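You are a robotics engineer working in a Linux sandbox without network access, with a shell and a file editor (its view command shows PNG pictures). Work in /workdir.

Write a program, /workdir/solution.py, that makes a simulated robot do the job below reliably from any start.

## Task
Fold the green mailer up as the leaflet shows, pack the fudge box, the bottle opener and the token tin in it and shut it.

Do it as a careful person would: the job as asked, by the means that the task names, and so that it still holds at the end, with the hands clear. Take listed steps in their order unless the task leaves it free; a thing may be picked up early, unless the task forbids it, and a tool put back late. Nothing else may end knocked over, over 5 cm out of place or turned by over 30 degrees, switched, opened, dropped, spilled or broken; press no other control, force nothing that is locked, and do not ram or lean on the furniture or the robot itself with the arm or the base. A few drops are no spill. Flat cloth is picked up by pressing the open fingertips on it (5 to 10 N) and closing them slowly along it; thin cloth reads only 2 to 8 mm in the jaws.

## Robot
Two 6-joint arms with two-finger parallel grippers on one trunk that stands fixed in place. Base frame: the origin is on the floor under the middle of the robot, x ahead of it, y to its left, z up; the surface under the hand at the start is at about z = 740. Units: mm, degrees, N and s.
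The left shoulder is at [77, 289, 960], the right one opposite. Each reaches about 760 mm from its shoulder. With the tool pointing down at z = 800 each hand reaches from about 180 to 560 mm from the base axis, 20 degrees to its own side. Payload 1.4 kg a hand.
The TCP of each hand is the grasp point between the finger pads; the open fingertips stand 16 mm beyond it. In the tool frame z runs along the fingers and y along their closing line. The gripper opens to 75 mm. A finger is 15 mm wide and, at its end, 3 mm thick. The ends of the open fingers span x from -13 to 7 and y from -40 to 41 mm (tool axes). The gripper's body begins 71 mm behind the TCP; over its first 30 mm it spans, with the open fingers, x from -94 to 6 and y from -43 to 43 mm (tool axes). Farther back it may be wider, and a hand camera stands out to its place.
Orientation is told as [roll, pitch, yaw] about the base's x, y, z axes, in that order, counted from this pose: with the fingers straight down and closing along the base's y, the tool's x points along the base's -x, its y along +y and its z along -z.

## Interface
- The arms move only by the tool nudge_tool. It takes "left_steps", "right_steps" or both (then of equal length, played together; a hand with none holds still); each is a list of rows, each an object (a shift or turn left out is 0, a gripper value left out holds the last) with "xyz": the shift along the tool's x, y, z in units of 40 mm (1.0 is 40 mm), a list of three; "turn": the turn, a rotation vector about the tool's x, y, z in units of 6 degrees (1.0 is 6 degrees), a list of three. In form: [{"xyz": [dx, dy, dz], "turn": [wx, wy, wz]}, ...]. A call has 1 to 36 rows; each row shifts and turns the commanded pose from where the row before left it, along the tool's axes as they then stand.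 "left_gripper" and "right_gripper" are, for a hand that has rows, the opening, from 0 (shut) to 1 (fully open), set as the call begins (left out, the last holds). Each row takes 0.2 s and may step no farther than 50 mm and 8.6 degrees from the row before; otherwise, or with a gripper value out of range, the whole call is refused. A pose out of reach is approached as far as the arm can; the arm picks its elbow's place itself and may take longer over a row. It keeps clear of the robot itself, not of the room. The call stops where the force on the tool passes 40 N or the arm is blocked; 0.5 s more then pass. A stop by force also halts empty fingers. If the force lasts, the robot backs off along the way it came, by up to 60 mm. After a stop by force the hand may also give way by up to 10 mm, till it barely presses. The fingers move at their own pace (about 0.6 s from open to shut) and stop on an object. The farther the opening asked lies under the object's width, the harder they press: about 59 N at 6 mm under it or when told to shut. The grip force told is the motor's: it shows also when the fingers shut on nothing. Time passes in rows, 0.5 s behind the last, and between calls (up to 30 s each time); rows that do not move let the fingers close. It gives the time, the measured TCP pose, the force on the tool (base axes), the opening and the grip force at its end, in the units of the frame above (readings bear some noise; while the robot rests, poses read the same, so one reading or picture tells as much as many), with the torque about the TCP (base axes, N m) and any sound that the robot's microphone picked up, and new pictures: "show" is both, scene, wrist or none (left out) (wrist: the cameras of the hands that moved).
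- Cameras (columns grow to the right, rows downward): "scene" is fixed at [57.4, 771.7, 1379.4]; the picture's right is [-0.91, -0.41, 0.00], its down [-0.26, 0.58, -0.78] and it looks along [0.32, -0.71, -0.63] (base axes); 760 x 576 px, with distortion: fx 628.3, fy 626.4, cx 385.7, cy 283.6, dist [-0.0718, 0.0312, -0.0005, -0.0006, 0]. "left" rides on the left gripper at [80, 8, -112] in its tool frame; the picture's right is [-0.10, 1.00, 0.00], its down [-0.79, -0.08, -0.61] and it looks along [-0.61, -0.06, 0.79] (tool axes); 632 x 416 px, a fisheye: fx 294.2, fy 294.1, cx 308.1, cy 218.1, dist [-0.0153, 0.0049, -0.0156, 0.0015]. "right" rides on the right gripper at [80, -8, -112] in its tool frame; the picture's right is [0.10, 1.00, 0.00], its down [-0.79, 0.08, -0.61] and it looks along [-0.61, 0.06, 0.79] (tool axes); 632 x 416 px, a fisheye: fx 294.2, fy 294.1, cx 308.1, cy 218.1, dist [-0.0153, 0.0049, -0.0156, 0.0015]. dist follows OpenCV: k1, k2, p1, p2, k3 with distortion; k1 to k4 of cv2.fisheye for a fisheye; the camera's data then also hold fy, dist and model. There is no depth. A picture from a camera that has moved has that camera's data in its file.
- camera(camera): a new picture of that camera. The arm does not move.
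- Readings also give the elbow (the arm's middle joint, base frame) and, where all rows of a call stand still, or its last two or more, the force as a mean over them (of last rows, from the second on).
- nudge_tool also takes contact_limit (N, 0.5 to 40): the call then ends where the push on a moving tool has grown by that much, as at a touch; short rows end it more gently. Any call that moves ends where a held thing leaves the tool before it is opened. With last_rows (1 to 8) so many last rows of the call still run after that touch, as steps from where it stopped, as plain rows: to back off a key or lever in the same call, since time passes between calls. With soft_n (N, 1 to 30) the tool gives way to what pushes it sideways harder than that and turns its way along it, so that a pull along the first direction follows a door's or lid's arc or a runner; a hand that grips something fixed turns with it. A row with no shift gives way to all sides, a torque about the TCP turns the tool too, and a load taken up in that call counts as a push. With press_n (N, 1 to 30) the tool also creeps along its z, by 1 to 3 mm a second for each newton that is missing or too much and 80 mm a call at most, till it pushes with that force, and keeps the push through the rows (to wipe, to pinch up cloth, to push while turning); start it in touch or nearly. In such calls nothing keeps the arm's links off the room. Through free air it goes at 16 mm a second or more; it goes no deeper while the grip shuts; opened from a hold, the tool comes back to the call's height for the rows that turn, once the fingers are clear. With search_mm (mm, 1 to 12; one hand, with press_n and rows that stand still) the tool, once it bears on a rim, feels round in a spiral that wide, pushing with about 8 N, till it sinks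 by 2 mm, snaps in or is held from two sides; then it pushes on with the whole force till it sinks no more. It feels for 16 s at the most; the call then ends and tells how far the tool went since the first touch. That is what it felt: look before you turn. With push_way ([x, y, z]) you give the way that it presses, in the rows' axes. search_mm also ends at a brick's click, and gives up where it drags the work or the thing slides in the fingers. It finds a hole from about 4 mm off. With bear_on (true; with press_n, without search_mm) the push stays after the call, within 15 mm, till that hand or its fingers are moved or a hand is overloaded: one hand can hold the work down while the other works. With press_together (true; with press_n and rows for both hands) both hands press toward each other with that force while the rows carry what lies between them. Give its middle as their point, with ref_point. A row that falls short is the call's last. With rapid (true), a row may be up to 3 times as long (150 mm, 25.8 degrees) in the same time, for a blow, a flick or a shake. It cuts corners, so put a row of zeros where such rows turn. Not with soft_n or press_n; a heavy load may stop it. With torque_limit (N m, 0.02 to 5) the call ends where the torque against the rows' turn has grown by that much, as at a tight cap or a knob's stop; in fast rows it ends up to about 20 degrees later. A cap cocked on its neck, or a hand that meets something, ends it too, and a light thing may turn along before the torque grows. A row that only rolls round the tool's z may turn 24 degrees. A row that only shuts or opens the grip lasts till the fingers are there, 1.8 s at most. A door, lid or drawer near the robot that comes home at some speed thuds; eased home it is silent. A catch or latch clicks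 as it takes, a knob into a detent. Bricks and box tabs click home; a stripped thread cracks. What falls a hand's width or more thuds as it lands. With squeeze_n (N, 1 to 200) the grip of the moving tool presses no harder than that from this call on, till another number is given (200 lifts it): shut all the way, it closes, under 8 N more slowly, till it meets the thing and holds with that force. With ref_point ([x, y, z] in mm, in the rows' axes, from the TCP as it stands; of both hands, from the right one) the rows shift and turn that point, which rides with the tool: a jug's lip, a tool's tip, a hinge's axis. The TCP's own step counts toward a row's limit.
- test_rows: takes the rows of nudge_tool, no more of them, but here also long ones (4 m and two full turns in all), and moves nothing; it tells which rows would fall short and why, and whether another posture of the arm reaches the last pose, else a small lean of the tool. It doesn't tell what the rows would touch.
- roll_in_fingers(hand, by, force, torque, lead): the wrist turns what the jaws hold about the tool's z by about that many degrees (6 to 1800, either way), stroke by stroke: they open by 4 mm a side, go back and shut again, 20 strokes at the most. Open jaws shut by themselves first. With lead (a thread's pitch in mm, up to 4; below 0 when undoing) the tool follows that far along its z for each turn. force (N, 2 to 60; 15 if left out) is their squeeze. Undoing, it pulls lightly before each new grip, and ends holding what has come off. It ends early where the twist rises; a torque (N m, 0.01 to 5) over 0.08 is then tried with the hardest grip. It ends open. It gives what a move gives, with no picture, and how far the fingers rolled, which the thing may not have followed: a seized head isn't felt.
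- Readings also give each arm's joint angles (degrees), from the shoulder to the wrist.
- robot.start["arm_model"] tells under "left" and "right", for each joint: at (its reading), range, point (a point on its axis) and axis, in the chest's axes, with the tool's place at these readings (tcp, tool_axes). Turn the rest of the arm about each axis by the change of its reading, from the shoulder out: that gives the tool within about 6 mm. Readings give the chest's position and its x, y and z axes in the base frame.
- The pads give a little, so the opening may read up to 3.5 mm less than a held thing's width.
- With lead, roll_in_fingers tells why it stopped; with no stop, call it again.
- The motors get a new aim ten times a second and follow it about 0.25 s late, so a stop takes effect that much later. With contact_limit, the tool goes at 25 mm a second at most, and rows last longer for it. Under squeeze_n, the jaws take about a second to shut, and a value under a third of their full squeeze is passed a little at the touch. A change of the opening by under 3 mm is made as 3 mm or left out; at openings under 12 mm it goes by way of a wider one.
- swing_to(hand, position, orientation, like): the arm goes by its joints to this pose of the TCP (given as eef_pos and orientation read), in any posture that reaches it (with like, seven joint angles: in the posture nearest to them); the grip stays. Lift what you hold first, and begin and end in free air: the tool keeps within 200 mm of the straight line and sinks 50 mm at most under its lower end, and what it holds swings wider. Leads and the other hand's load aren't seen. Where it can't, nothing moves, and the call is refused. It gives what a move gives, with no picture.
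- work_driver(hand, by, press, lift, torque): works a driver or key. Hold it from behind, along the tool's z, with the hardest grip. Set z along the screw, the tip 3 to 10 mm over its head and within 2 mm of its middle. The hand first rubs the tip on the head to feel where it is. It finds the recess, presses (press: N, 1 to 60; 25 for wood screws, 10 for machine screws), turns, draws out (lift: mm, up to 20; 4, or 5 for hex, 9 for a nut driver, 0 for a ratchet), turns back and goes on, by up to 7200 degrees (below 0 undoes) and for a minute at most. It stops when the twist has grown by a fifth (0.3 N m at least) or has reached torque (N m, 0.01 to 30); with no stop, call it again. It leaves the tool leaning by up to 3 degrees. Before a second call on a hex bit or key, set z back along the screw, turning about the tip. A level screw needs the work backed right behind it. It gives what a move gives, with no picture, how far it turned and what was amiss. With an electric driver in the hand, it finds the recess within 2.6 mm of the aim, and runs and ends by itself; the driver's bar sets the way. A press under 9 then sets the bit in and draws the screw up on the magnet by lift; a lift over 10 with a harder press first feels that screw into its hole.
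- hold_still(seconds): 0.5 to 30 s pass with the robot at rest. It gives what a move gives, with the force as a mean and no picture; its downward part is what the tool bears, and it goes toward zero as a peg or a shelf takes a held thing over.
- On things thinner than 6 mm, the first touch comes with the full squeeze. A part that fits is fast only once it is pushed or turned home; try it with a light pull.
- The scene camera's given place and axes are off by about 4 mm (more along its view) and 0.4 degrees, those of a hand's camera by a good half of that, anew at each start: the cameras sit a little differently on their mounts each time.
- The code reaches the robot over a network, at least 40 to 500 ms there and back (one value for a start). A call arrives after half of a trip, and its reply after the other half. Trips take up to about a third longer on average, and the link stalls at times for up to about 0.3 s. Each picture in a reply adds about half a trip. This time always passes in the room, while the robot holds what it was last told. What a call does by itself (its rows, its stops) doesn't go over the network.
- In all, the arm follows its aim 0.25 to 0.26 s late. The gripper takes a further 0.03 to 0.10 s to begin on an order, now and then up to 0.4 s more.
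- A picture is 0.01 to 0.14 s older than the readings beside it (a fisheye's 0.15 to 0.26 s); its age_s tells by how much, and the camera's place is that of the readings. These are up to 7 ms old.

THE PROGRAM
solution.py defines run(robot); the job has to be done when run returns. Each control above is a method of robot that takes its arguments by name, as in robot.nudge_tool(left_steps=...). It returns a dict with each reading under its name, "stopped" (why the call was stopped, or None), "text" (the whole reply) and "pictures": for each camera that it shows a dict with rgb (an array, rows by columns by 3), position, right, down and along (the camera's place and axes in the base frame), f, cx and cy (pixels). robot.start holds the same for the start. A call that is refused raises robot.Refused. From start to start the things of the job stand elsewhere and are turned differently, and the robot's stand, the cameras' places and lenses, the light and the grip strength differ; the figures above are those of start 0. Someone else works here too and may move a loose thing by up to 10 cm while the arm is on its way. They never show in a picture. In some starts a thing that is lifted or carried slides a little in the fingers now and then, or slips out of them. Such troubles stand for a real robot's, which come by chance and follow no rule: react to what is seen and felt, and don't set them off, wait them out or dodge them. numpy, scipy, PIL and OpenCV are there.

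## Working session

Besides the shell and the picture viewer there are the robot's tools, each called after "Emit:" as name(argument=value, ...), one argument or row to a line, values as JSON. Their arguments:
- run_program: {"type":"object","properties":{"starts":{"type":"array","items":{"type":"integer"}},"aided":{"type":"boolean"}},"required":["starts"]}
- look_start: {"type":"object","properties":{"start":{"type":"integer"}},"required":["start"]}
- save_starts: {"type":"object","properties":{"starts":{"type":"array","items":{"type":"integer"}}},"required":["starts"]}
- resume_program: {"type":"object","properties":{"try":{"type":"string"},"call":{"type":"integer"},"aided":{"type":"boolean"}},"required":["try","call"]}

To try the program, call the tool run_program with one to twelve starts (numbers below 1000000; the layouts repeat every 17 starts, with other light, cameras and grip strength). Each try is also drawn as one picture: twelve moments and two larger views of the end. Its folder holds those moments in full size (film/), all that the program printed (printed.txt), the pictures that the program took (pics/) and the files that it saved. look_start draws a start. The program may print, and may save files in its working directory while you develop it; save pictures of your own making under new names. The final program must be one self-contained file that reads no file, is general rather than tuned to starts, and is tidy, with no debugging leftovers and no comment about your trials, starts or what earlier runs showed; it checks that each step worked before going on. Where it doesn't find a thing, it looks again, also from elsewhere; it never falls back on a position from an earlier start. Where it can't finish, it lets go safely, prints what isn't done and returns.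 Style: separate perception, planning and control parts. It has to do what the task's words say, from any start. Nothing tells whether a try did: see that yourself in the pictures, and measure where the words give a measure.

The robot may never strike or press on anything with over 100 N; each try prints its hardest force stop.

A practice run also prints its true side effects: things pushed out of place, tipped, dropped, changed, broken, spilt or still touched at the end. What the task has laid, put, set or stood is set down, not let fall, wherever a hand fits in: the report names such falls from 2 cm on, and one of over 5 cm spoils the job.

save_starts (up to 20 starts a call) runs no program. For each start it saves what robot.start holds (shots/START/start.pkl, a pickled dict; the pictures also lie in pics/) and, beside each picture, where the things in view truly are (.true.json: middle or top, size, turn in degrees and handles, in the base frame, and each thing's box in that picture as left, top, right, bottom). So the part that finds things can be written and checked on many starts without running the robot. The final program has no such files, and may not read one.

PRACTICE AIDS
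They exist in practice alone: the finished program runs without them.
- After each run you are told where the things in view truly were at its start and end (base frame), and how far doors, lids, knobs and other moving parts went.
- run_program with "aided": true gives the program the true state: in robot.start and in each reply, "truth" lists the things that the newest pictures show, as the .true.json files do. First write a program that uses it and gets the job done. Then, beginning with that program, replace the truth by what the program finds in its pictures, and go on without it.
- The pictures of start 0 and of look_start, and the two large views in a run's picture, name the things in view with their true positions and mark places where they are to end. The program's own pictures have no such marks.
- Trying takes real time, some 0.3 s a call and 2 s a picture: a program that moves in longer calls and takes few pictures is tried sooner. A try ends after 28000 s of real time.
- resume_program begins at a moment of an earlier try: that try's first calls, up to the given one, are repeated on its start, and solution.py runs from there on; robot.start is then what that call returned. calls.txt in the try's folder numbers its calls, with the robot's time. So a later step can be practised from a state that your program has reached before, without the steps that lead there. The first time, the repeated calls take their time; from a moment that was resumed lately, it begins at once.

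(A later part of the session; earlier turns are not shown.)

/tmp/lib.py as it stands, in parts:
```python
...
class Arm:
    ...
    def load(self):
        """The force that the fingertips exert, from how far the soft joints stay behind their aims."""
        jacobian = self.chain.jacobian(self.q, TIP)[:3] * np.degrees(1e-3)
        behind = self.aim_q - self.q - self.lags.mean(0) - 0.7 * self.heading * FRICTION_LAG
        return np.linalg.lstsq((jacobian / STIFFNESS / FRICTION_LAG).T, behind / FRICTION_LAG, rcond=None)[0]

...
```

```bash
cd /workdir && cat src/a_geom.py src/b_kin.py src/c_cam.py src/d_mailer.py
```

```text
import numpy as np
import cv2
from scipy import ndimage, optimize
from scipy.spatial.transform import Rotation

# ======================================================================
# Geometry: poses are 4 x 4 matrices, lengths in mm, angles in degrees
# ======================================================================

DOWN = np.diag([-1.0, 1.0, -1.0])
TABLE_Z = 740.0


def rot(vector):
    """Rotation matrices from rotation vectors."""
    v = np.radians(np.asarray(vector, float))
    return Rotation.from_rotvec(v.reshape(-1, 3)).as_matrix().reshape(v.shape[:-1] + (3, 3))


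def unrot(matrix):
    """Rotation vectors from rotation matrices."""
    m = np.asarray(matrix)[..., :3, :3]
    return np.degrees(Rotation.from_matrix(m.reshape(-1, 3, 3)).as_rotvec()).reshape(m.shape[:-2] + (3,))


def frame(rotation=np.eye(3), origin=(0, 0, 0)):
    rotation, origin = np.asarray(rotation, float), np.asarray(origin, float)
    pose = np.zeros(np.broadcast_shapes(rotation.shape[:-2], origin.shape[:-1]) + (4, 4))
    pose[..., :3, :3], pose[..., :3, 3], pose[..., 3, 3] = rotation, origin, 1
    return pose


def shift(x, y, z):
    return frame(origin=(x, y, z))


def turn_about(point, vector):
    r = rot(vector)
    return frame(r, point - r @ np.asarray(point, float))


def flat_pose(x, y, yaw):
    """A frame that lies on the table."""
    return frame(rot([0, 0, yaw]), (x, y, TABLE_Z))


def yaw_of(pose):
    return np.degrees(np.arctan2(pose[1, 0], pose[0, 0]))


def wrap(angle, period=360):
    return (angle + period / 2) % period - period / 2


def apply(pose, points):
    return np.asarray(points, float) @ pose[:3, :3].T + pose[:3, 3]


def unit(v):
    v = np.asarray(v, float)
    return v / (np.linalg.norm(v, axis=-1, keepdims=True) + 1e-12)


def gap(a, b):
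    """Shift and turn that lead from pose b to pose a."""
    turn = unrot(a[..., :3, :3] @ np.swapaxes(b[..., :3, :3], -1, -2))
    return np.concatenate([a[..., :3, 3] - b[..., :3, 3], turn], -1)


def nudged(pose, step):
    return frame(rot(step[..., 3:]) @ pose[..., :3, :3], pose[..., :3, 3] + step[..., :3])


def blend(a, b, share):
    return nudged(a, np.multiply.outer(share, gap(b, a)))


inv = np.linalg.inv


# ======================================================================
# Arm kinematics, and the model of how the true hand differs from its reading
# ======================================================================

JOINTS = [0, 1, 3, 4, 5, 6]
STIFFNESS = np.radians([80, 80, 80, 40, 10, 10])           # N m per degree
FRICTION_LAG = np.array([0.3, 1.25, 0.9, 0.7, 0.7, 0.55])  # degrees
BACKLASH = 0.14
# joint zeros (6), base shift and turn (6), tool shift and turn (6), sag of joints 2 to 5 (4)
ERROR_SPREAD = np.array([1, 1, 1, 4, 1, 1, 15, 15, 8, 1, 1.5, 1, 2, 2, 2, .3, .3, .3, .05, .08, .3, .5])
ERROR_MEAN = np.concatenate([np.zeros(18), [0.03, 0.03, 0.5, 0.8]])


class Chain:
    """Forward and inverse kinematics of one arm; all methods take batches."""

    def __init__(self, model, chest):
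        self.at = np.array(model["at"])[JOINTS]
        self.limits = np.array(model["range"])[JOINTS]
        self.points = np.array(model["point"])[JOINTS] + chest
        self.axes = unit(np.array(model["axis"])[JOINTS])
        axes = Rotation.from_matrix(np.array(model["tool_axes"]).T).as_matrix()
        self.tool = frame(axes, np.array(model["tcp"]) + chest)

    def links(self, q):
        """The tool's pose, and a point and the axis of each joint."""
        turns = rot((q - self.at)[..., None] * self.axes)
        moves = frame(turns, self.points - (turns @ self.points[..., None])[..., 0])
        pose, points, axes = frame(origin=np.zeros(q.shape[:-1] + (3,))), [], []
        for i in range(6):
            points.append(pose[..., :3, :3] @ self.points[i] + pose[..., :3, 3])
            axes.append(pose[..., :3, :3] @ self.axes[i])
            pose = pose @ moves[..., i, :, :]
        return pose @ self.tool, np.stack(points, -2), np.stack(axes, -2)

    def read_pose(self, q):
        return self.links(q)[0]

    def jacobian(self, q, tool_point=(0, 0, 0)):
        """Shift (mm) and turn (degrees) per degree of each joint."""
        pose, points, axes = self.links(q)
        at = pose[..., :3, :3] @ np.asarray(tool_point, float) + pose[..., :3, 3]
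        return np.swapaxes(np.concatenate([np.radians(np.cross(axes, at[..., None, :] - points)), axes], -1), -1, -2)

    def weight_torque(self, q):
        pose, points, axes = self.links(q)
        hand = pose[..., :3, :3] @ np.array([-43.0, 0, -110]) + pose[..., :3, 3]
        masses = [(points[..., 1:3, :].mean(-2), 1.3, 1), (points[..., 2:4, :].mean(-2), 1.0, 2),
                  (points[..., 4, :], 0.4, 3), (hand, 1.0, 5)]
        return sum((np.cross(c[..., None, :] - points, [0, 0, -9.81e-3 * kg]) * axes).sum(-1) * (np.arange(6) <= last)
                   for c, kg, last in masses)

    def true_pose(self, q, errors):
        sag = self.weight_torque(q) * np.concatenate([[0], errors[18:22], [0]])
        base = shift(*errors[6:9]) @ turn_about(self.points[0], errors[9:12])
        return base @ self.read_pose(q + errors[:6] + sag) @ frame(rot(errors[15:18]), errors[12:15])

    def solve(self, poses, q, errors=None):
        """Joint angles for the poses (true ones, given errors), and by how many mm each is missed."""
        q = np.broadcast_to(q, poses.shape[:-2] + (6,)).copy()
        scale = np.array([1, 1, 1, 3, 3, 3.0])
        for _ in range(40):
            miss = gap(poses, self.read_pose(q) if errors is None else self.true_pose(q, errors)) * scale
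            if np.abs(miss).max() < 0.03:
                break
            j = self.jacobian(q) * scale[:, None]
            jt = np.swapaxes(j, -1, -2)
            step = np.linalg.solve(jt @ j + 0.01 * np.eye(6), jt @ miss[..., None])[..., 0]
            step /= np.maximum(1, np.abs(step).max(-1, keepdims=True) / 25)
            q = np.clip(q + step, self.limits[:, 0] + 2, self.limits[:, 1] - 2)
        return q, np.linalg.norm(miss, axis=-1)


# ======================================================================
# Perception: cameras
# ======================================================================

class View:
    """A picture with its lens; pose is the camera's frame (right, down, along)."""

    def __init__(self, picture):
        self.rgb = np.asarray(picture["rgb"], np.float32)
        self.focal = np.array([picture["f"], picture.get("fy", picture["f"])])
        self.centre = np.array([picture["cx"], picture["cy"]])
        self.dist = np.array(picture.get("dist", np.zeros(5)), float)
        self.fisheye = picture.get("model") == "fisheye"
        axes = Rotation.from_matrix(np.array([picture[k] for k in ("right", "down", "along")]).T).as_matrix()
        self.pose = frame(axes, picture["position"])

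    def pixels(self, local):
        """Pixels of points given in the camera's frame, and which of them are in the picture."""
        x, y, z = np.moveaxis(local, -1, 0)
        k = self.dist
        if self.fisheye:
            r = np.hypot(x, y) + 1e-9
            a = np.arctan2(r, z)
            s = a * (1 + a**2 * (k[0] + a**2 * (k[1] + a**2 * (k[2] + a**2 * k[3])))) / r
            u, v, seen = x * s, y * s, a < 1.08
        else:
            x, y = x / np.maximum(z, 1), y / np.maximum(z, 1)
            r2 = np.minimum(x * x + y * y, 4)
            s = 1 + r2 * (k[0] + r2 * (k[1] + r2 * k[4]))
            u = x * s + 2 * k[2] * x * y + k[3] * (r2 + 2 * x * x)
            v = y * s + k[2] * (r2 + 2 * y * y) + 2 * k[3] * x * y
            seen = (z > 1) & (r2 < 1.6)
        uv = np.stack([u, v], -1) * self.focal + self.centre
        size = np.array(self.rgb.shape[1::-1])
        return uv, seen & np.all((uv > 2) & (uv < size - 3), -1)

    def project(self, points, pose=None):
        pose = self.pose if pose is None else pose
        return self.pixels((np.asarray(points, float) - pose[:3, 3]) @ pose[:3, :3])

    def sample(self, uv, image=None):
        uv = uv.astype(np.float32)
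        return cv2.remap(self.rgb if image is None else image, uv[..., 0], uv[..., 1], cv2.INTER_LINEAR)


FINGER_CORNERS = np.array([[6.5, -39, 15], [6.5, 39, 15]])


def finger_tips(view, mount):
    """Pixels of the two open fingertips, near where the camera's nominal mount puts them; None if unclear."""
    found = []
    for side in (-1, 1):
        tip, inside = view.project([FINGER_CORNERS[(side + 1) // 2], [-6, side * 39, -14]], mount)[0]
        corner = np.round(tip).astype(int) - 30
        patch = cv2.GaussianBlur(view.rgb[corner[1]:corner[1] + 90, corner[0]:corner[0] + 60], (0, 0), 0.6)
        u, v = np.round(inside).astype(int) - corner
        finger = np.median(patch[v - 3:v + 4, u - 3:u + 4].reshape(-1, 3), 0)
        around = patch[12:18, 18:42].reshape(-1, 3)
        contrast = np.median(around, 0) - finger
        share = (patch - finger) @ contrast / (contrast @ contrast + 1e-6)
        if np.linalg.norm(contrast) < 20 or share[12:18, 18:42].std() > 0.15:
            return None
        labels = ndimage.label(ndimage.binary_opening(share < 0.5, np.ones((2, 2))))[0]
        rows, cols = np.nonzero((labels == labels[v, u]) & (labels > 0))
        if not len(rows):
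            return None
        near = rows < rows.min() + 4
        seen = corner + [cols[near].mean(), rows[near].mean() - 2]
        if np.linalg.norm(seen - tip) > 14:
            return None
        found.append(seen)
    return np.array(found)


# ======================================================================
# The mailer: panels as cut from the flat blank. x runs along the long walls, y toward the lid.
# ======================================================================

BOARD = 2.6
LEFT, RIGHT = -1, 1


def mirrored(half):
    return half + [(-x, y) for x, y in half[::-1]]


def blank_panels():
    """name: (parent, a point of the crease, the flat direction away from the crease, outline)."""
    notch = [(10, -121.8), (7, -114.8), (0.1, -111.8)]
    panels = {
        "base": (None, None, None, mirrored([(98.4, -59), (98.4, 59)])),
        "front": ("base", (0, -59), (0, -1), mirrored(notch[::-1] + [(95, -121.8), (95, -59)])),
        "back": ("base", (0, 59), (0, 1), mirrored([(95, 59), (95, 122)])),
        "lid": ("back", (0, 122), (0, 1), mirrored([(87, 122), (87, 236.7)])),
        "tuck": ("lid", (0, 236.7), (0, 1), mirrored([(82.5, 236.7), (82.2, 274.6), (77, 286.9), (65.1, 294.4)])),
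    }
    ear = [(95, 62), (145, 62), (149.5, 66), (149.5, 104.1), (124.4, 118), (95, 119.9)]
    wing = [(87, 124.7), (99.9, 127.3), (112.5, 135.5), (126.3, 150.2), (140.8, 172.9), (140.8, 211.8), (87, 230.8)]
    for s in (LEFT, RIGHT):
        for name, parent, crease, outline in (
                ("front ear", "front", 95, [(x, -y) for x, y in ear]),
                ("back ear", "back", 95, ear),
                ("outer", "base", 98.4, [(98.4, -60.5), (161.3, -60.5), (161.3, 60.5), (98.4, 60.5)]),
                ("top", ("outer", s), 161.3, [(161.3, -56.6), (168.1, -56.3), (168.1, 56.3), (161.3, 56.6)]),
                ("inner", ("top", s), 168.1, [(168.1, -56.3), (228.7, -53.4), (228.7, 53.4), (168.1, 56.3)]),
                ("wing", "lid", 87, wing)):
            panels[name, s] = (parent, (s * crease, 0), (s, 0), [(s * x, y) for x, y in outline])
    return panels


PANELS = blank_panels()


def panel_poses(angles):
    """Where each panel's flat coordinates lie in the base panel's frame, at these crease angles."""
    poses = {}
    for name, (parent, crease, away, _) in PANELS.items():
        if parent is None:
            poses[name] = np.eye(4)
        else:
            axis = np.array([away[1], -away[0], 0.0])
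            poses[name] = poses[parent] @ turn_about(np.array([*crease, BOARD / 2]), axis * angles.get(name, 0))
    return poses


def on_blank(points):
    """Which flat points lie on the card."""
    shapes = [np.array(p[3], np.float32) for p in PANELS.values()]
    return np.array([any(cv2.pointPolygonTest(s, (float(x), float(y)), False) >= 0 for s in shapes) for x, y in points])


def blank_rim(step=4.0):
    """Points along the flat blank's outer rim, with their outward normals."""
    points, normals = [], []
    for *_, outline in PANELS.values():
        corners = np.array(outline, float)
        sense = np.sign(cv2.contourArea(corners.astype(np.float32), True))
        for a, b in zip(corners, np.roll(corners, -1, 0)):
            length = np.linalg.norm(b - a)
            if length > 11:
                along = np.linspace(3, length - 3, max(2, int(length / step)))
                points += list(a + np.outer(along, (b - a) / length))
                normals += [sense * np.array([b[1] - a[1], a[0] - b[0]]) / length] * len(along)
    points, normals = np.array(points), np.array(normals)
    tab = (np.abs(points[:, 0]) > 225) & (np.abs(np.abs(points[:, 1]) - 31) < 13)
    keep = ~on_blank(points + 5 * normals) & ~tab
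    return (np.column_stack([points[keep], np.full(keep.sum(), BOARD)]),
            np.column_stack([normals[keep], np.zeros(keep.sum())]))


RIM, RIM_NORMALS = blank_rim()
```

```bash
cd /workdir && cat src/e_see.py src/f_ctl.py x/dbg.py x/cal.py
```

```text
# ======================================================================
# Perception: the flat blank
# ======================================================================

def rim_edges(view, camera, reach):
    """Where green gives way to the table near each rim point; camera is in the blank's frame."""
    uv, seen = view.project(RIM, camera)
    tangent = unit(view.project(RIM + np.cross(RIM_NORMALS, [0, 0, 1]), camera)[0] - uv)
    normal = tangent[:, ::-1] * [1, -1]
    normal *= np.sign(((view.project(RIM + RIM_NORMALS, camera)[0] - uv) * normal).sum(1))[:, None]
    steps = np.arange(-reach - 4, reach + 4.1, 0.5)
    colour = view.sample(uv[:, None] + steps[:, None] * normal[:, None], cv2.GaussianBlur(view.rgb, (0, 0), 0.7))
    green, red = colour[..., 1] - colour[..., 0], colour[..., 0]
    drop = green[:, 6:-10] - green[:, 10:-6]
    i, k = np.arange(len(RIM)), np.clip(drop.argmax(1), 1, drop.shape[1] - 2)
    a, b, c = drop[i, k - 1], drop[i, k], drop[i, k + 1]
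    offset = steps[k + 8] + 0.5 * np.clip(0.5 * (a - c) / (a - 2 * b + c - 1e-6), -1, 1)
    seen &= (green[i, k + 2] > 5) & (green[i, k + 15] < -18) & (red[i, k + 15] > 1.3 * red[i, k + 2])
    return uv + offset[:, None] * normal, normal, seen


def fit_camera_to_blank(view, camera, reaches=(35, 25, 12, 6, 3, 3)):
    """The camera's pose in the flat blank's frame, from a guess of it; None if too little of the rim fits."""
    step = np.zeros(6)
    for reach in reaches:
        edges, normal, seen = rim_edges(view, nudged(camera, step), reach)
        if seen.sum() < 30:
            return None

        def misfit(s):
            across = ((view.project(RIM[seen], nudged(camera, s))[0] - edges[seen]) * normal[seen]).sum(1)
            return np.concatenate([across, s[:3] / 40, s[3:] / 10])

        fit = optimize.least_squares(misfit, step, loss="cauchy", f_scale=reach / 5, x_scale=[1, 1, 1, .3, .3, .3])
        step = fit.x
    return nudged(camera, step) if (np.abs(fit.fun[:-6]) < 0.7).sum() >= 100 else None


# ======================================================================
# Control: the arms, commanded in true room coordinates
# ======================================================================

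TIP = np.array([0.0, 0, 16])   # the shut fingertips in the tool's frame


class Trouble(Exception):
    """A step did not work."""


class Arm:
    def __init__(self, name, start):
        self.name = name
        self.chain = Chain(start["arm_model"][name], np.array(start["chest position"]))
        self.errors = ERROR_MEAN.copy()
        self.sightings = []
        self.heading = np.zeros(6)
        self.push = np.zeros(6)
        self.lags = np.array([-FRICTION_LAG, FRICTION_LAG])
        self.run_up = np.zeros(6)
        self.take(start)
        self.aim, self.aim_q, self.goal_q = self.reading, self.q, self.q
        self.mount = self.nominal_mount = inv(self.reading) @ View(start["pictures"][name]).pose

    def take(self, reply):
        turn = Rotation.from_euler("xyz", reply[self.name + "_orientation"], degrees=True).as_matrix()
        self.reading = frame(turn @ DOWN, reply[self.name + "_eef_pos"])
        self.q = self.chain.solve(self.reading, np.array(reply[self.name + "_joint angles"])[JOINTS])[0]
        self.force = np.array(reply.get(self.name + "_mean force", reply[self.name + "_wrist_force"]))
        self.width = reply[self.name + "_gripper_width"]

    @property
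    def link_q(self):
        """The links' angles: the motors' angles less the play in the gears."""
        return self.q - BACKLASH * np.clip((self.aim_q - self.q) / FRICTION_LAG, -1, 1)

    @property
    def pose(self):
        """Where the fingertips truly are."""
        return self.chain.true_pose(self.link_q, self.errors) @ shift(*TIP)

    @property
    def goal(self):
        """Where the fingertips were last sent."""
        return self.chain.true_pose(self.goal_q, self.errors) @ shift(*TIP)

    @property
    def camera(self):
        return self.chain.true_pose(self.link_q, self.errors) @ self.mount

    @property
    def load(self):
        """The force that the fingertips exert, from how far the soft joints stay behind their aims."""
        jacobian = self.chain.jacobian(self.q, TIP)[:3] * np.degrees(1e-3)
        behind = self.aim_q - self.q - self.lags.mean(0) - 0.7 * self.heading * FRICTION_LAG
        return np.linalg.lstsq((jacobian / STIFFNESS / FRICTION_LAG).T, behind / FRICTION_LAG, rcond=None)[0]

    def joints_for(self, poses):
        return self.chain.solve(poses @ shift(*-TIP), self.goal_q, self.errors)

    def plan(self, poses, forces):
        """Joint aims that follow the poses in spite of friction, and push with the forces."""
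        q, miss = self.joints_for(poses)
        if miss.max() > 4:
            raise Trouble(f"the {self.name} hand cannot reach {np.round(poses[miss.argmax(), :3, 3])}")
        jacobian = self.chain.jacobian(q, TIP) * np.repeat([np.degrees(1e-3), 1], 3)[:, None]
        push = (jacobian[:, :forces.shape[1]] * forces[..., None]).sum(1) / STIFFNESS
        aims = []
        for row, extra in zip(q, push):
            moved = row - self.goal_q
            self.heading = np.clip(self.heading + moved / 0.15, -1, 1)
            self.run_up = np.where(moved * self.run_up >= 0, self.run_up + moved, moved)
            aims.append(row + self.lead(self.heading) + extra)
            self.goal_q, self.push = row, extra
        return np.array(aims)

    def lead(self, heading):
        """How far the aim has to run ahead of joints that move this way."""
        return self.lags.mean(0) + heading * ((self.lags[1] - self.lags[0]) / 2 + BACKLASH)

    def learn_lags(self):
        """After a free move, note how far each joint that ran a good way stayed behind its aim."""
        for way, sign in enumerate((-1, 1)):
            lag = sign * np.clip(sign * (self.aim_q - self.q), 0.3 * FRICTION_LAG, 1.7 * FRICTION_LAG)
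            self.lags[way] += np.where(sign * self.run_up > 3, 0.25 * (lag - self.lags[way]), 0)

    def correction(self):
        """A joint aim that takes each joint the rest of the way to its goal."""
        miss = self.goal_q - self.link_q
        lag = self.aim_q - self.q
        far = np.abs(miss) > 0.15
        onward = lag * np.sign(miss) > 0.6 * FRICTION_LAG
        aim = np.where(onward, self.aim_q + 0.8 * miss, self.goal_q + self.lead(0.8 * np.sign(miss)))
        self.heading = np.where(far, np.sign(miss), self.heading)
        return np.where(far, aim, self.aim_q)

    def calibrate(self, blanks):
        """Fit the error model to the sightings: (link angles, blank number, camera in the blank's frame)."""
        q = np.array([s[0] for s in self.sightings])
        seen = np.array([blanks[s[1]] @ s[2] for s in self.sightings]) @ inv(self.mount)

        def misfit(errors):
            miss = gap(seen, self.chain.true_pose(q, errors)) / [.7, .7, .7, .15, .15, .15]
            return np.concatenate([miss.ravel(), (errors - ERROR_MEAN) / ERROR_SPREAD])

        fit = optimize.least_squares(misfit, self.errors, x_scale=ERROR_SPREAD)
        self.errors = fit.x
        return np.abs(fit.fun[:6 * len(q)]).max()


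class Rig:
    """Both arms."""

    def __init__(self, robot):
        self.robot = robot
        self.left, self.right = Arm("left", robot.start), Arm("right", robot.start)
        self.arms = [self.left, self.right]
        self.reply = robot.start

    def take(self, reply):
        self.reply = reply
        for arm in self.arms:
            arm.take(reply)

    def send(self, aims, grips=None, **options):
        """Play joint aims, {arm: rows}; returns False if the robot stopped or fell short."""
        count = max(len(a) for a in aims.values())
        tracks = {arm: np.vstack([arm.aim_q, a] + [a[-1:]] * (count - len(a))) for arm, a in aims.items()}
        strides = np.array([gap(p[1:], p[:-1]) for p in (arm.chain.read_pose(t) for arm, t in tracks.items())])
        parts = np.maximum(np.linalg.norm(strides[..., :3], axis=-1) / 45, np.linalg.norm(strides[..., 3:], axis=-1) / 8)
        times = np.concatenate([i + np.arange(1, n + 1) / n for i, n in enumerate(parts.max(0).astype(int) + 1)])
        for first in range(0, len(times), 36):
            call = dict(options)
            for arm, track in tracks.items():
                q = np.array([np.interp(times[first:first + 36], np.arange(count + 1), joint) for joint in track.T]).T
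                poses = arm.chain.read_pose(q)
                steps = inv(np.concatenate([[arm.aim], poses[:-1]])) @ poses
                call[arm.name + "_steps"] = [{"xyz": (s[:3, 3] / 40).tolist(), "turn": (unrot(s) / 6).tolist()}
                                             for s in steps]
                if grips and arm in grips:
                    call[arm.name + "_gripper"] = float(np.clip(grips[arm] / 75, 0, 1))
                arm.aim, arm.aim_q = poses[-1], q[-1]
            self.take(self.robot.nudge_tool(**call))
            if self.reply["stopped"] or "short" in self.reply["text"]:
                log("STOP", self.reply["stopped"], [l for l in self.reply["text"].split("\n") if "short" in l])
                for arm in tracks:
                    arm.aim, arm.aim_q, arm.goal_q = arm.reading, arm.q, arm.q
                return False
        return True

    def move(self, paths, speed=150, push=None, grips=None, rest=1, **options):
        """Take the fingertips through poses, {arm: poses}, in step with each other. push: {arm: force or forces}."""
        ways = {arm: np.concatenate([[arm.goal], np.reshape(p, (-1, 4, 4))]) for arm, p in paths.items()}
        legs = np.array([gap(w[1:], w[:-1]) for w in ways.values()])
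        lengths = np.maximum(np.linalg.norm(legs[..., :3], axis=-1), 4 * np.linalg.norm(legs[..., 3:], axis=-1)).max(0)
        marks = np.concatenate([[0], np.cumsum(lengths + 1e-3)])
        count = int(marks[-1] / (0.2 * speed)) + 1
        at = np.interp(np.arange(1, count + 1) / count * marks[-1], marks, np.arange(len(marks)))
        leg = np.minimum(at.astype(int), len(lengths) - 1)
        aims = {}
        for (arm, way), steps in zip(ways.items(), legs):
            poses = nudged(way[leg], steps[leg] * (at - leg)[:, None])
            forces = (np.zeros((len(lengths), 1)) + (push or {}).get(arm, np.zeros(3)))[leg]
            rows = arm.plan(poses, forces)
            aims[arm] = np.vstack([rows] + [rows[-1:]] * rest)
        done = self.send(aims, grips, **options)
        if done and rest >= 2 and not push:
            for arm in aims:
                arm.learn_lags()
        return done

    def settle(self, *arms, within=1.2, tries=3):
        """Bring free hands the last millimetres to their goals."""
        for _ in range(tries):
            off = [arm for arm in arms if np.linalg.norm(arm.pose[:3, 3] - arm.goal[:3, 3]) > within]
            if not off or not self.send({arm: np.array([arm.correction()] * 2) for arm in off}):
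                break

    def grip(self, widths, **options):
        return self.send({arm: np.array([arm.aim_q] * 4) for arm in widths}, widths, **options)

    def look(self, arm=None):
        """A new picture from a hand's camera, placed by the error model, or from the scene camera."""
        name = arm.name if arm else "scene"
        reply = self.robot.camera(camera=name)
        view = View(reply["pictures"][name])
        if arm:
            if arm.name + "_eef_pos" in reply:
                self.take(reply)
            view.pose = arm.camera
        self.seen = reply
        return view


def hand(point, yaw=0, lean=(0, 0)):
    """A fingertip pose: fingers down, the hand's bulk toward yaw, then the wrist leant over toward lean (x, y)."""
    return frame(rot([-lean[1], lean[0], 0]) @ rot([0, 0, yaw]) @ DOWN, point)
import pickle, json, os, sys, time
LOG=open('log.txt','w')
def _f(x):
    if isinstance(x,np.ndarray): return np.round(x.astype(float),1).tolist()
    if isinstance(x,(float,np.floating)): return round(float(x),2)
    if isinstance(x,dict): return {k:_f(v) for k,v in x.items()}
    if isinstance(x,(list,tuple)): return [_f(v) for v in x]
    return x
def log(*a): print(*[_f(x) for x in a],file=LOG,flush=True)
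def tru(reply):
    o={}
    for t in reply.get('truth',[]):
        n=t['name'].replace('green mailer ','').replace('left','L').replace('right','R').replace(' wall','')
        if 'now' in t: o[n]=t['now'] if abs(t['now'])>.25 else None
        elif n=='green mailer': o['M']=t['centre']+[t['yaw'],t['tilt']]
    return ' '.join(f'{k}={v}' for k,v in sorted(o.items()) if v is not None)
def calibrate(rig,M):
    for arm,s in((rig.left,1),(rig.right,-1)):
        other=rig.right if s==1 else rig.left
        rig.move({other:hand([300,-s*380,960]),arm:hand([330,s*200,940],-20*s)},grips={arm:75})
        c=M[:3,3]
        tips=[]
        for dx,dy,z,yaw,lx,ly in[(20,30,160,-20,-20,10),(40,60,110,-50,-20,20),(-40,90,90,20,0,30),(60,-40,80,-70,-30,10),(0,-40,130,0,-35,-10),(-70,20,70,-100,-20,15),(50,110,70,40,-20,10),(20,0,90,-35,-30,-10)]:
            rig.move({arm:hand(c+[dx,s*dy,z],s*yaw,(lx,s*ly))},rest=3)
            v=rig.look(arm);cam=fit_camera_to_blank(v,inv(M)@v.pose)
            t=finger_tips(v,arm.nominal_mount)
            if t is not None:
                tips.append(t);t=np.median(tips,0)
                d=optimize.least_squares(lambda d:np.r_[(v.project(FINGER_CORNERS,shift(*d)@arm.nominal_mount)[0]-t).ravel()/.6,d/2],np.zeros(3)).x
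                arm.mount=shift(*d)@arm.nominal_mount
            if cam is None: log('nofit');continue
            e=gap(M@cam@inv(arm.mount),arm.pose@shift(*-TIP));tr=gap(arm.pose,arm.goal)
            arm.sightings.append((arm.link_q,0,cam));w=arm.calibrate([M])
            log(arm.name,'pred err',e,'track',tr,w,len(tips))
        log(arm.errors,arm.mount[:3,3]-arm.nominal_mount[:3,3])
def save(rig,name,**k):
    pickle.dump(({a.name:{n:v for n,v in a.__dict__.items() if n!='chain'} for a in rig.arms},{a.name:a.chain.__dict__ for a in rig.arms},k),open(name,'wb'))
def restore(robot,f):
    A,C,k=pickle.load(open(f,'rb'));rig=Rig.__new__(Rig);rig.robot=robot;rig.arms=[]
    for n in('left','right'):
        a=Arm.__new__(Arm);a.__dict__=A[n];a.chain=Chain.__new__(Chain);a.chain.__dict__=C[n];setattr(rig,n,a);rig.arms.append(a)
    rig.reply=robot.start
    for a in rig.arms:
        if not hasattr(a,'lags'): a.lags=np.array([-FRICTION_LAG,FRICTION_LAG]);a.run_up=np.zeros(6)
    return rig,k

def probe(rig,arm,poses):
    q,m=arm.joints_for(np.array(poses));P=arm.chain.read_pose(q);st=inv(np.concatenate([[arm.aim],P[:-1]]))@P
    t=rig.robot.test_rows(**{arm.name+'_steps':[{"xyz":(s[:3,3]/40).tolist(),"turn":(unrot(s)/6).tolist()} for s in st]})['text']
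    return t,m.max()
def arc(name,a,rho,along=0,off=0):
    _,c,w,_=PANELS[name];w=np.array([*w,0.]);u=np.array([abs(w[1]),abs(w[0]),0.]);z=np.array([0,0,1.]);a=np.radians(a)
    return np.array([*c,BOARD/2])+u*along+rho*(w*np.cos(a)+z*np.sin(a))+off*(w*np.sin(a)-z*np.cos(a))
def ang(rig,n):
    for t in rig.reply.get('truth',[]):
        if t['name']=='green mailer '+n: return t['now']
def snapshots(rig):
    """dev: pickle the rig after every reply, keyed by the robot's time"""
    f=open('snap.pkl','wb');take=Rig.take
    def t(self,reply):
        take(self,reply)
        pickle.dump((round(reply['t'],2),{a.name:{n:v for n,v in a.__dict__.items() if n!='chain'} for a in self.arms}),f);f.flush()
    Rig.take=t
def resume(robot,run):
    rig,k=restore(robot,'/workdir/runs/005_start16/cal.pkl')
    if run:
        f=open(f'/workdir/runs/{run}_start16/snap.pkl','rb');S=[]
        while 1:
            try:S.append(pickle.load(f))
            except EOFError:break
        t,A=min(S,key=lambda s:abs(s[0]-robot.start['t']))
        for a in rig.arms:a.__dict__.update(A[a.name])
        log('resumed',t,robot.start['t'])
    snapshots(rig);return rig,k
def true_M(rig):
    t=[t for t in rig.reply['truth'] if t['name']=='green mailer'][0]
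    return flat_pose(*t['centre'][:2],t['yaw'])
```

```bash
cd /workdir && cat x/e10.py x/e11.py x/e12.py dry.py top.py mont.py
```

```text
def run(robot):
    rig,k=resume(robot,None);M=k['M'];L,R=rig.arms;Q=M[:3,:3]
    def st(t,arm=R): log(round(rig.reply['t'],1),t,(inv(M)@arm.pose)[:3,3],'lag',Q.T@gap(arm.goal,arm.pose)[:3],'w',arm.width,rig.reply.get(arm.name+'_grip_force'),'F',Q.T@arm.force,tru(rig.reply))
    def wr(f,r): f=np.array(f,float);return np.r_[Q@f,Q@np.cross(r,f)/1000]
    def rad(n,a,f,t=0): return Q@(f*unit(arc(n,a,0)-arc(n,a,1))+t*unit(arc(n,a+1,1)-arc(n,a,1)))
    rig.move({L:hand([300,380,900],0)},speed=200);rig.look()
    def pinch(A,out,yaw,lean,sq,N,angles):
        out=np.array([*out,0.]);A=np.array([*A,2.6]);ax=np.cross(out,[0,0,1])
        c=A+37.5*out+[0,0,3]
        P=turn_about(A,ax*-2)@hand(c,yaw,lean)
        rig.move({R:[M@shift(0,0,50)@P,M@shift(0,0,12)@P]},grips={R:75},rest=2,squeeze_n=sq);rig.settle(R);st('above')
        rig.move({R:M@P},speed=30,rest=1)
        rig.move({R:M@shift(0,0,-3)@P},push={R:wr([0,0,-N],-10*out)},speed=40,rest=2);st('down')
        rig.grip({R:0});st('shut')
        P=shift(*((max(R.width,64)/2-37.5)*out))@shift(0,0,-3)@P
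        for a in angles:
            rig.move({R:M@turn_about(A,ax*a)@P},push={R:wr(np.array([0,0,-N])-5*out,-35*out)},speed=70,rest=1);st(a)
        rig.grip({R:75});st('open')
        rig.move({R:M@shift(*(25*out+[0,0,60]))@turn_about(A,ax*a)@P},speed=100);st('up')
    pinch((30,-50),(0,-1),180,(22,0),9,20,[8,16,25,36])
    if not globals().get('DRY') and ang(rig,'front wall')<5: return
    o=(180,(15,-30));ol=(90,(-20,-8));X=55
    def B(p): return M@hand(p,*o)@shift(0,-37.5*np.sign(hand(p,*o)[1,1]*-1),0)
    rig.move({L:[M@hand([-75,30,90],*ol),M@hand([-75,30,20],*ol)],R:[B([X,-140,60]),B([X,-136,20])]},rest=2,squeeze_n=200)
    rig.move({L:M@hand([-75,30,5],*ol),R:B([X,-134,4])},speed=40,rest=2)
    rig.move({L:M@hand([-75,30,4],*ol)},push={L:np.array([0,0,-20])},rest=2);st('hold',L)
    rig.move({R:B([X,-116,4])},push={R:Q@[0,1.5,0]},speed=40,rest=2);st('in')
    for a in(20,35):
        rig.move({R:B(arc('front',a,54,X,2))},push={R:rad('front',a,1,a*.03)},speed=40);st(a)
    def go(A,sp=80): rig.move({R:[B(arc('front',a,50,X,2)) for a in A]},push={R:np.array([rad('front',a,0,1+a*.015) for a in A])},speed=sp)
    go([60],40);st(60)
    rig.move({R:B([X,-85,85])},speed=80);st('release')
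    if not globals().get('DRY') and ang(rig,'front wall')<15: return
    for top,hold in((90,0),(90,8),(120,0),(150,0),(175,0),(175,8)):
        a=ang(rig,'front wall') or 0
        rig.move({R:[B([X,-130,85]),B(arc('front',a,68,X,12)),B(arc('front',a,50,X,10))]},speed=120)
        go(np.r_[np.arange(a+10,top,15),top]);st(top)
        if hold: rig.take(robot.hold_still(seconds=hold));st('held')
        rig.move({R:[B(arc('front',a,50,X,2)) for a in np.arange(top,89,-15)]+[B([X,-68,85])]},speed=120);st('release')
    rig.take(robot.hold_still(seconds=8));st('wait');rig.look()
def run(robot):
    rig,k=resume(robot,'014');L,R=rig.arms;rig.look();rig.reply=dict(rig.reply,truth=rig.seen.get('truth',[]));M=true_M(rig);Q=M[:3,:3]
    def st(t,arm=R): log(round(rig.reply['t'],1),t,(inv(M)@arm.pose)[:3,3],'lag',Q.T@gap(arm.goal,arm.pose)[:3],'load',Q.T@arm.load,'F',Q.T@arm.force,tru(rig.reply))
    o=(165,(20,-42));ol=(120,(-25,0));X=30;H=M@hand([-45,30,2],*ol)
    def B(p): return M@hand(p,*o)
    rig.move({L:[shift(0,0,30)@L.goal,shift(0,0,20)@H],R:[B([70,-150,80]),B([X,-140,20])]},grips={R:0},rest=2)
    rig.move({L:shift(0,0,3)@H,R:B([X,-134,5])},speed=40,rest=2);st('free')
    rig.move({L:H},push={L:np.array([0,0,-25])},rest=2);st('hold',L)
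    rig.move({R:B([X,-112,5])},push={R:Q@[0,1,0]},speed=40,rest=2);st('in')
    def tip(a):
        if a<65: return arc('front',a,63,X,4.5)-11*np.array([0,-np.sin(np.radians(25)),np.cos(np.radians(25))])
        return arc('front',a,52,X,4.5)
    def tang(a): return unit(arc('front',a+1,1)-arc('front',a,1))
    def go(A,T,sp=60):
        F=np.array([T*Q@tang(a) for a in A])
        rig.move({R:[B(tip(a)) for a in A],L:[H]*len(A)},push={R:F,L:F*[-1,-1,0]+[0,0,-25]},speed=sp,rest=2)
        a=ang(rig,'front wall') or A[-1];return np.clip(R.load@Q@tang(a),2,9)
    T=2
    for top,hold in((60,0),(90,0),(90,8),(120,0),(145,0),(170,0),(170,8)):
        a=ang(rig,'front wall') or 13
        if top>60: rig.move({R:[B(arc('front',a,80,X,10)),B(tip(a))]},speed=100);T=2
        n=3 if top<100 else 2
        for b in np.linspace(a,top,n+1)[1:]:
            T=go(np.linspace(a,b,5)[1:],T+1);st((round(b),round(T,1)));a=b
        if hold: rig.take(robot.hold_still(seconds=hold));st('held')
        rig.move({R:[B(arc('front',a,58,X,5)) for a in np.arange(top,min(top-1,89),-15)]+[B([X,-85,85]),B([X,-125,80])]},speed=120);st('release')
        if top==60 and not globals().get('DRY') and ang(rig,'front wall')<15: return
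    rig.take(robot.hold_still(seconds=8));st('wait');rig.look()
def run(robot):
    rig,k=resume(robot,'015');L,R=rig.arms;rig.look();rig.reply=dict(rig.reply,truth=rig.seen.get('truth',[]));M=true_M(rig);Q=M[:3,:3]
    def st(t,arm=R): log(round(rig.reply['t'],1),t,(inv(M)@arm.pose)[:3,3],'lag',Q.T@gap(arm.goal,arm.pose)[:3],'load',Q.T@arm.load,'F',Q.T@arm.force,tru(rig.reply))
    o=(165,(20,-42));ol=(120,(-25,0));X=30;H=M@hand([-45,30,2],*ol)
    def B(p): return M@hand(p,*o)
    def tip(a):
        if a<65: return arc('front',a,63,X,4.5)-11*np.array([0,-np.sin(np.radians(25)),np.cos(np.radians(25))])
        return arc('front',a,52,X,4.5)
    def tang(a): return unit(arc('front',a+1,1)-arc('front',a,1))
    def go(A,T,sp=60):
        F=np.array([T*Q@tang(a) for a in A])
        rig.move({R:[B(tip(a)) for a in A],L:[H]*len(A)},push={R:F,L:F*[-1,-1,0]+[0,0,-25]},speed=sp,rest=2)
        a=ang(rig,'front wall') or A[-1];return np.clip(R.load@Q@tang(a),2,9)
    for top,hold in((110,0),(110,4),(110,10),(110,30),(110,60)):
        a=ang(rig,'front wall') or 43
        rig.move({R:[B(arc('front',a,80,X,10)),B(tip(a))]},speed=100)
        T=go(np.linspace(a,top,5)[1:],6);st((top,round(T,1)))
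        while hold>0: rig.take(robot.hold_still(seconds=min(hold,30)));st('held');hold-=30
        rig.move({R:[B(arc('front',a,58,X,5)) for a in np.arange(top,min(top-1,89),-15)]+[B([X,-85,85]),B([X,-125,80])]},speed=120);st('release')
"""kinematic stand-in: checks syntax, reach and row limits of solution.py"""
import sys,os,pickle,runpy,numpy as np
os.makedirs('/tmp/dry',exist_ok=True);os.chdir('/tmp/dry')
G=runpy.run_path('/workdir/solution.py');g=G['run'].__globals__
from scipy.spatial.transform import Rotation
p0=np.array([[-3,0,5,12],[-25,0,-35,25],[-43,25,-85,30],[-43,-25,-85,30],[-70,0,-85,28],[-43,0,-130,32],[85,8,-118,25],[30,0,-118,20],[-43,0,-166,35]],float)
RAD=np.r_[p0[:,3],35,30,35,32,32];NM=['tip','fing','bodyA','bodyB','bodyC','motor','cam','boom','j5','j5m','j5n','j4','fore1','fore2']
def sph(a,q):
    P,pts,ax=a.chain.links(q);c=g['apply'](P,p0[:,:3]*[1,1 if a.name=='left' else -1,1])
    j4,el=pts[3],pts[2];w=c[8];out=ax[4]*np.sign(ax[4]@(pts[4]-w))
    return np.vstack([c,w+65*out,j4+50*out,j4,j4+.2*(el-j4),j4+.45*(el-j4)])
WARN=[]
class Robot:
    class Refused(Exception): pass
    def __init__(s,n):
        s.start=pickle.load(open(f'/workdir/shots/{n}/start.pkl','rb'));s.r=dict(s.start);s.n=0
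        s.a={h:g['Arm'](h,s.start) for h in('left','right')}
    def sync(s,rig):
        for a in rig.arms: s.a[a.name].aim=a.aim;s.a[a.name].q=a.q
    def nudge_tool(s,**k):
        s.n+=1;T={}
        for h,a in s.a.items():
            rows=k.get(h+'_steps',[]);assert len(rows)<=36;T[h]=[] if rows else [sph(a,a.q)]
            for row in rows:
                d=np.array(row.get('xyz',[0,0,0]))*40;w=np.array(row.get('turn',[0,0,0]))*6
                assert np.linalg.norm(d)<=50 and np.linalg.norm(w)<=8.6,(d,w)
                a.aim=a.aim@g['frame'](g['rot'](w),d);q=a.chain.solve(a.aim,a.q)[0];f=g['FRICTION_LAG'];a.q=np.clip(a.q,q-f,q+f);T[h].append(sph(a,a.q))
            P=a.chain.read_pose(a.q);s.r[h+'_eef_pos']=P[:3,3];s.r[h+'_orientation']=Rotation.from_matrix(P[:3,:3]@g['DOWN']).as_euler('xyz',degrees=True)
            s.r[h+'_joint angles']=np.insert(a.q,2,0)
            if h+'_gripper' in k: s.r[h+'_gripper_width']=75*k[h+'_gripper']
        d=np.linalg.norm(np.array(T['left'])[:,:,None]-np.array(T['right'])[:,None],axis=-1)-RAD[:,None]-RAD
        if d.min()<22: i=np.unravel_index(d.argmin(),d.shape);WARN.append(f"call {s.n}: {d.min():.0f} {NM[i[1]]}-{NM[i[2]]}")
        s.r['t']+=.7+.2*max(len(k.get(h+'_steps',[])) for h in s.a);return dict(s.r)
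    def camera(s,camera): return dict(s.r)
    def swing_to(s,hand,position,orientation):
        s.a[hand].aim=g['frame'](Rotation.from_euler('xyz',orientation,degrees=True).as_matrix()@g['DOWN'],position);return s.nudge_tool(**{hand+'_steps':[{}]})
    def hold_still(s,seconds): return dict(s.r)
    def test_rows(s,**k): return dict(s.r,text='ok')
r=Robot(int(sys.argv[1]) if len(sys.argv)>1 else 16)
if 'resume' in g:
    o=g['resume']
    def rs(*a):
        r.start['t']=1e9;x=o(*a);r.sync(x[0]);return x
    g['resume']=rs
    g['true_M']=lambda rig:g['flat_pose'](*g.get('DRY_M',(450,5,-92)))
g['DRY']=True
g['run'](r);print('dry ok',r.n,'calls',round(r.r['t']),'s',WARN)
import pickle,json
exec(open('/tmp/lib.py').read())
ims=[]
for s in range(17):
    st=pickle.load(open(f'shots/{s}/start.pkl','rb'));v=View(st['pictures']['scene'])
    X,Y=np.meshgrid(np.arange(1100,0,-4.),np.arange(700,-700,-4.),indexing='ij')
    uv,ok=v.project(np.stack([X,Y,X*0+740],-1));im=(v.sample(uv)*ok[...,None]).astype('uint8').copy()
    for x in(200,400,600,800): cv2.line(im,(0,(1100-x)//4),(8,(1100-x)//4),(255,255,0),1)
    P=flat_pose(380,0,-90)
    for *_,o in PANELS.values():
        p=apply(P,np.c_[o,np.zeros(len(o))]);cv2.polylines(im,[np.c_[(700-p[:,1])/4,(1100-p[:,0])/4].astype('int32')],True,(0,255,255),1)
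    cv2.putText(im,str(s),(12,20),0,.6,(255,255,255),2);ims.append(im)
ims+=[ims[0]*0]*3
cv2.imwrite('pics/a.png',np.vstack([np.hstack(ims[i:i+5]) for i in range(0,20,5)])[...,::-1])
import sys,cv2,numpy as np
def mont(files,cols,scale=1,out='/workdir/pics/a.png',labels=None):
    ims=[]
    for i,f in enumerate(files):
        im=cv2.imread(f) if isinstance(f,str) else f.copy()
        im=cv2.resize(im,None,fx=scale,fy=scale,interpolation=cv2.INTER_CUBIC if scale>1 else cv2.INTER_AREA)
        t=labels[i] if labels else (f.split('/')[-1][:-4] if isinstance(f,str) else '')
        cv2.putText(im,t,(4,16),0,.55,(0,255,255),1);ims.append(im)
    h=max(i.shape[0] for i in ims);w=max(i.shape[1] for i in ims)
    ims=[np.pad(i,((0,h-i.shape[0]),(0,w-i.shape[1]),(0,0))) for i in ims]
    while len(ims)%cols: ims.append(ims[0]*0)
    cv2.imwrite(out,np.vstack([np.hstack(ims[i:i+cols]) for i in range(0,len(ims),cols)]))
if __name__=='__main__': mont(sys.argv[3:],int(sys.argv[1]),float(sys.argv[2]))
```

View /workdir/start0/pics/000_scene.png

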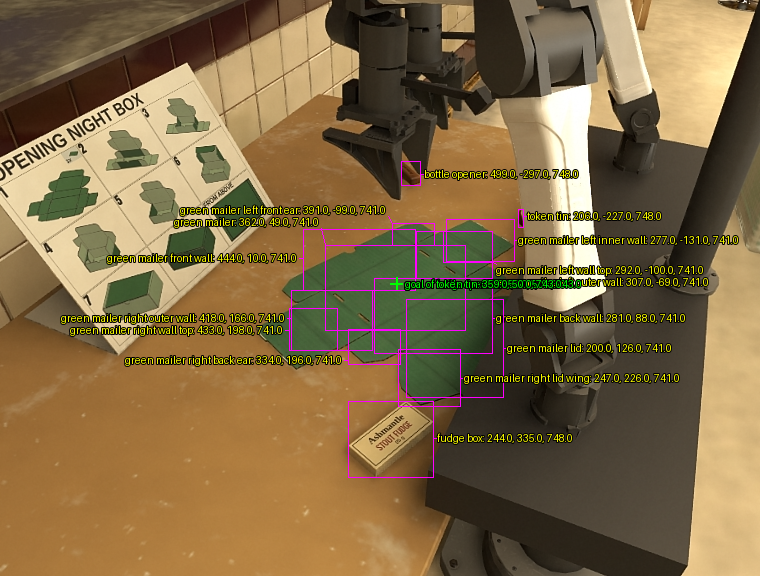

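```bash
cd /workdir && ls runs/016_start16 runs/016_start16/* | head -60; cat runs/016_start16/log.txt | tail -30; tail -5 runs/016_start16/calls.txt | cut -c1-300
```

```text
runs/016_start16/calls.txt
runs/016_start16/film.png
runs/016_start16/log.txt
runs/016_start16/printed.txt
runs/016_start16/snap.pkl
runs/016_start16/solution.py

runs/016_start16:
calls.txt
film
film.png
log.txt
pics
printed.txt
snap.pkl
solution.py

runs/016_start16/film:
00_128s.png
01_135s.png
02_144s.png
03_152s.png
04_154s.png
05_163s.png
06_172s.png
07_186s.png
08_223s.png
09_260s.png
10_291s.png
11_293s.png

runs/016_start16/pics:
099_scene.json
099_scene.png
resumed 154.1 154.1
158.8 [110, 7.9] [40.0, -48.8, 45.0] lag [-10.0, 3.4, 6.7] load [-1.9, 7.4, -3.0] F [3.6, -8.3, 2.6] M=[456.0, 2.0, 741.0, -89.0, 0] front=106.5
160.9 release [27.7, -122.3, 81.0] lag [2.3, -2.7, -1.0] load [2.4, -4.6, 3.3] F [-4.3, 2.7, -2.8] M=[456.0, 2.0, 741.0, -89.0, 0] front=54.0
165.0 [110, 5.7] [37.7, -45.2, 48.3] lag [-7.7, -0.3, 3.4] load [-1.1, 5.4, -1.8] F [3.2, -8.0, 3.2] M=[456.0, 2.0, 741.0, -89.0, 0] front=109.8
169.8 held [37.3, -44.4, 48.6] lag [-7.3, -1.0, 3.1] load [-1.1, 5.4, -1.9] F [3.0, -7.7, 2.9] M=[456.0, 2.0, 741.0, -89.0, 0] front=110.6
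171.8 release [27.0, -122.5, 81.7] lag [3.0, -2.5, -1.7] load [2.3, -4.2, 3.0] F [-2.9, 4.2, -3.0] M=[456.0, 2.0, 741.0, -89.0, 0] front=63.4
175.6 [110, 6.1] [35.9, -36.6, 58.4] lag [-5.9, -8.8, -6.7] load [-1.0, 4.9, -4.1] F [3.1, -6.7, 3.2] M=[456.0, 2.0, 741.0, -89.0, 0] front=114.3
186.4 held [35.8, -36.1, 58.1] lag [-5.8, -9.4, -6.4] load [-0.8, 4.0, -3.2] F [3.1, -6.3, 3.3] M=[456.0, 2.0, 741.0, -89.0, 0] front=115.0
188.4 release [28.3, -124.0, 81.4] lag [1.7, -1.0, -1.3] load [1.1, -1.7, 0.6] F [-2.9, 3.4, -2.4] M=[456.0, 2.0, 741.0, -89.0, 0] front=67.5
192.1 [110, 3.8] [36.3, -35.6, 57.9] lag [-6.3, -9.9, -6.2] load [-0.5, 3.1, -2.4] F [3.3, -6.6, 2.9] M=[456.0, 2.0, 741.0, -89.0, 0] front=115.5
222.9 held [36.6, -34.3, 56.8] lag [-6.6, -11.1, -5.1] load [-0.2, 1.5, -0.6] F [2.7, -5.6, 3.1] M=[456.0, 2.0, 741.0, -89.0, 0] front=117.1
225.0 release [27.8, -122.4, 80.9] lag [2.3, -2.6, -0.9] load [2.1, -3.9, 2.5] F [-3.3, 3.3, -1.6] M=[456.0, 2.0, 741.0, -89.0, 0] front=68.9
228.8 [110, 3.1] [36.4, -35.6, 57.8] lag [-6.4, -9.9, -6.1] load [-0.3, 2.5, -2.0] F [3.1, -6.4, 3.0] M=[456.0, 2.0, 741.0, -89.0, 0] front=115.5
259.6 held [36.7, -34.4, 56.7] lag [-6.7, -11.1, -5.0] load [-0.2, 1.4, -0.5] F [2.7, -5.6, 3.1] M=[456.0, 2.0, 741.0, -89.0, 0] front=117.1
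290.6 held [36.9, -33.0, 56.4] lag [-6.9, -12.4, -4.7] load [0.1, 0.3, 0.7] F [1.9, -4.4, 2.8] M=[456.0, 1.0, 741.0, -89.0, 0] front=118.2
292.6 release [28.6, -123.6, 81.4] lag [1.4, -1.4, -1.4] load [1.6, -3.0, 2.1] F [-2.8, 4.1, -2.8] M=[456.0, 1.0, 741.0, -89.0, 0] front=69.6
89 226.8 s nudge_tool
90 228.8 s nudge_tool
91 259.6 s hold_still
92 290.6 s hold_still
93 292.6 s nudge_tool
```

```bash
cd /workdir && ls pics | head -40; python3 -c "
import json
d=json.load(open('shots/16/pics/000_scene.true.json'))
for t in (d if isinstance(d,list) else d.get('things',d)): print(t)
" | cut -c1-330
```

```text
a.png
m0.png
m1.png
m2.png
{'name': 'green mailer', 'centre': [448.0, 8.0, 741.0], 'size': [196.0, 118.0, 3.0], 'yaw': -94.0, 'tilt': 0, 'foot_top_z': [740.0, 743.0], 'box': [304, 331, 410, 443]}
{'name': 'fudge box', 'centre': [599.0, 433.0, 748.0], 'size': [100.0, 48.0, 17.0], 'yaw': 173.0, 'tilt': 0, 'foot_top_z': [740.0, 757.0], 'box': [319, 192, 370, 221]}
{'name': 'green mailer inside', 'top': [452.0, 7.0, 743.0], 'size': [152.0, 91.0], 'yaw': -94.0}
{'name': 'bottle opener', 'centre': [699.0, -274.0, 748.0], 'size': [114.0, 34.0, 17.0], 'yaw': -14.0, 'tilt': 0, 'foot_top_z': [740.0, 757.0], 'box': [542, 448, 620, 480]}
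{'name': 'token tin', 'centre': [587.0, -212.0, 748.0], 'size': [53.0, 53.0, 17.0], 'yaw': 62.0, 'tilt': 0, 'foot_top_z': [740.0, 757.0], 'box': [477, 440, 514, 476]}
{'name': 'green mailer left front ear', 'centre': [367.0, 134.0, 741.0], 'handles': [[372.0, 155.0, 741.0]], 'moves': 'turns', 'axis': [1.0, -0.06, 0.0], 'pivot': [363.0, 108.0, 741.0], 'now': -0.0, 'shut_open': [90.0, 0.0], 'box': [267, 328, 303, 360]}
{'name': 'green mailer front wall', 'centre': [358.0, 13.0, 741.0], 'moves': 'turns', 'axis': [0.06, 1.0, 0.0], 'pivot': [389.0, 11.0, 741.0], 'now': -0.0, 'shut_open': [90.0, 0.0], 'box': [269, 350, 338, 454]}
{'name': 'green mailer left outer wall', 'centre': [456.0, 137.0, 741.0], 'moves': 'turns', 'axis': [1.0, -0.06, 0.0], 'pivot': [454.0, 106.0, 741.0], 'now': -0.0, 'shut_open': [90.0, 0.0], 'box': [294, 306, 369, 350]}
{'name': 'green mailer left wall top', 'centre': [459.0, 172.0, 741.0], 'moves': 'turns', 'axis': [1.0, -0.06, 0.0], 'pivot': [458.0, 168.0, 741.0], 'now': 0.0, 'shut_open': [90.0, 0.0], 'box': [295, 304, 356, 323]}
{'name': 'green mailer right front ear', 'centre': [351.0, -108.0, 741.0], 'handles': [[354.0, -129.0, 741.0]], 'moves': 'turns', 'axis': [-1.0, 0.06, 0.0], 'pivot': [351.0, -81.0, 741.0], 'now': -0.0, 'shut_open': [90.0, 0.0], 'box': [300, 441, 346, 481]}
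{'name': 'green mailer left inner wall', 'centre': [461.0, 206.0, 741.0], 'handles': [[462.0, 229.0, 741.0]], 'moves': 'turns', 'axis': [1.0, -0.06, 0.0], 'pivot': [459.0, 175.0, 741.0], 'now': 0.0, 'shut_open': [90.0, 0.0], 'box': [288, 282, 354, 320]}
{'name': 'green mailer left back ear', 'centre': [545.0, 123.0, 741.0], 'handles': [[542.0, 144.0, 741.0]], 'moves': 'turns', 'axis': [1.0, -0.06, 0.0], 'pivot': [545.0, 96.0, 741.0], 'now': 0.0, 'shut_open': [90.0, 0.0], 'box': [362, 304, 401, 332]}
{'name': 'green mailer right outer wall', 'centre': [440.0, -122.0, 741.0], 'moves': 'turns', 'axis': [-1.0, 0.06, 0.0], 'pivot': [442.0, -91.0, 741.0], 'now': -0.0, 'shut_open': [90.0, 0.0], 'box': [339, 419, 426, 479]}
{'name': 'green mailer back wall', 'centre': [538.0, 2.0, 741.0], 'moves': 'turns', 'axis': [-0.06, -1.0, 0.0], 'pivot': [507.0, 4.0, 741.0], 'now': -0.0, 'shut_open': [90.0, 0.0], 'box': [370, 322, 446, 419]}
{'name': 'green mailer right wall top', 'centre': [437.0, -157.0, 741.0], 'moves': 'turns', 'axis': [-1.0, 0.06, 0.0], 'pivot': [438.0, -153.0, 741.0], 'now': 0.0, 'shut_open': [90.0, 0.0], 'box': [354, 454, 425, 480]}
{'name': 'green mailer right inner wall', 'centre': [435.0, -191.0, 741.0], 'handles': [[434.0, -214.0, 741.0]], 'moves': 'turns', 'axis': [-1.0, 0.06, 0.0], 'pivot': [437.0, -160.0, 741.0], 'now': 0.0, 'shut_open': [90.0, 0.0], 'box': [354, 457, 440, 517]}
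```

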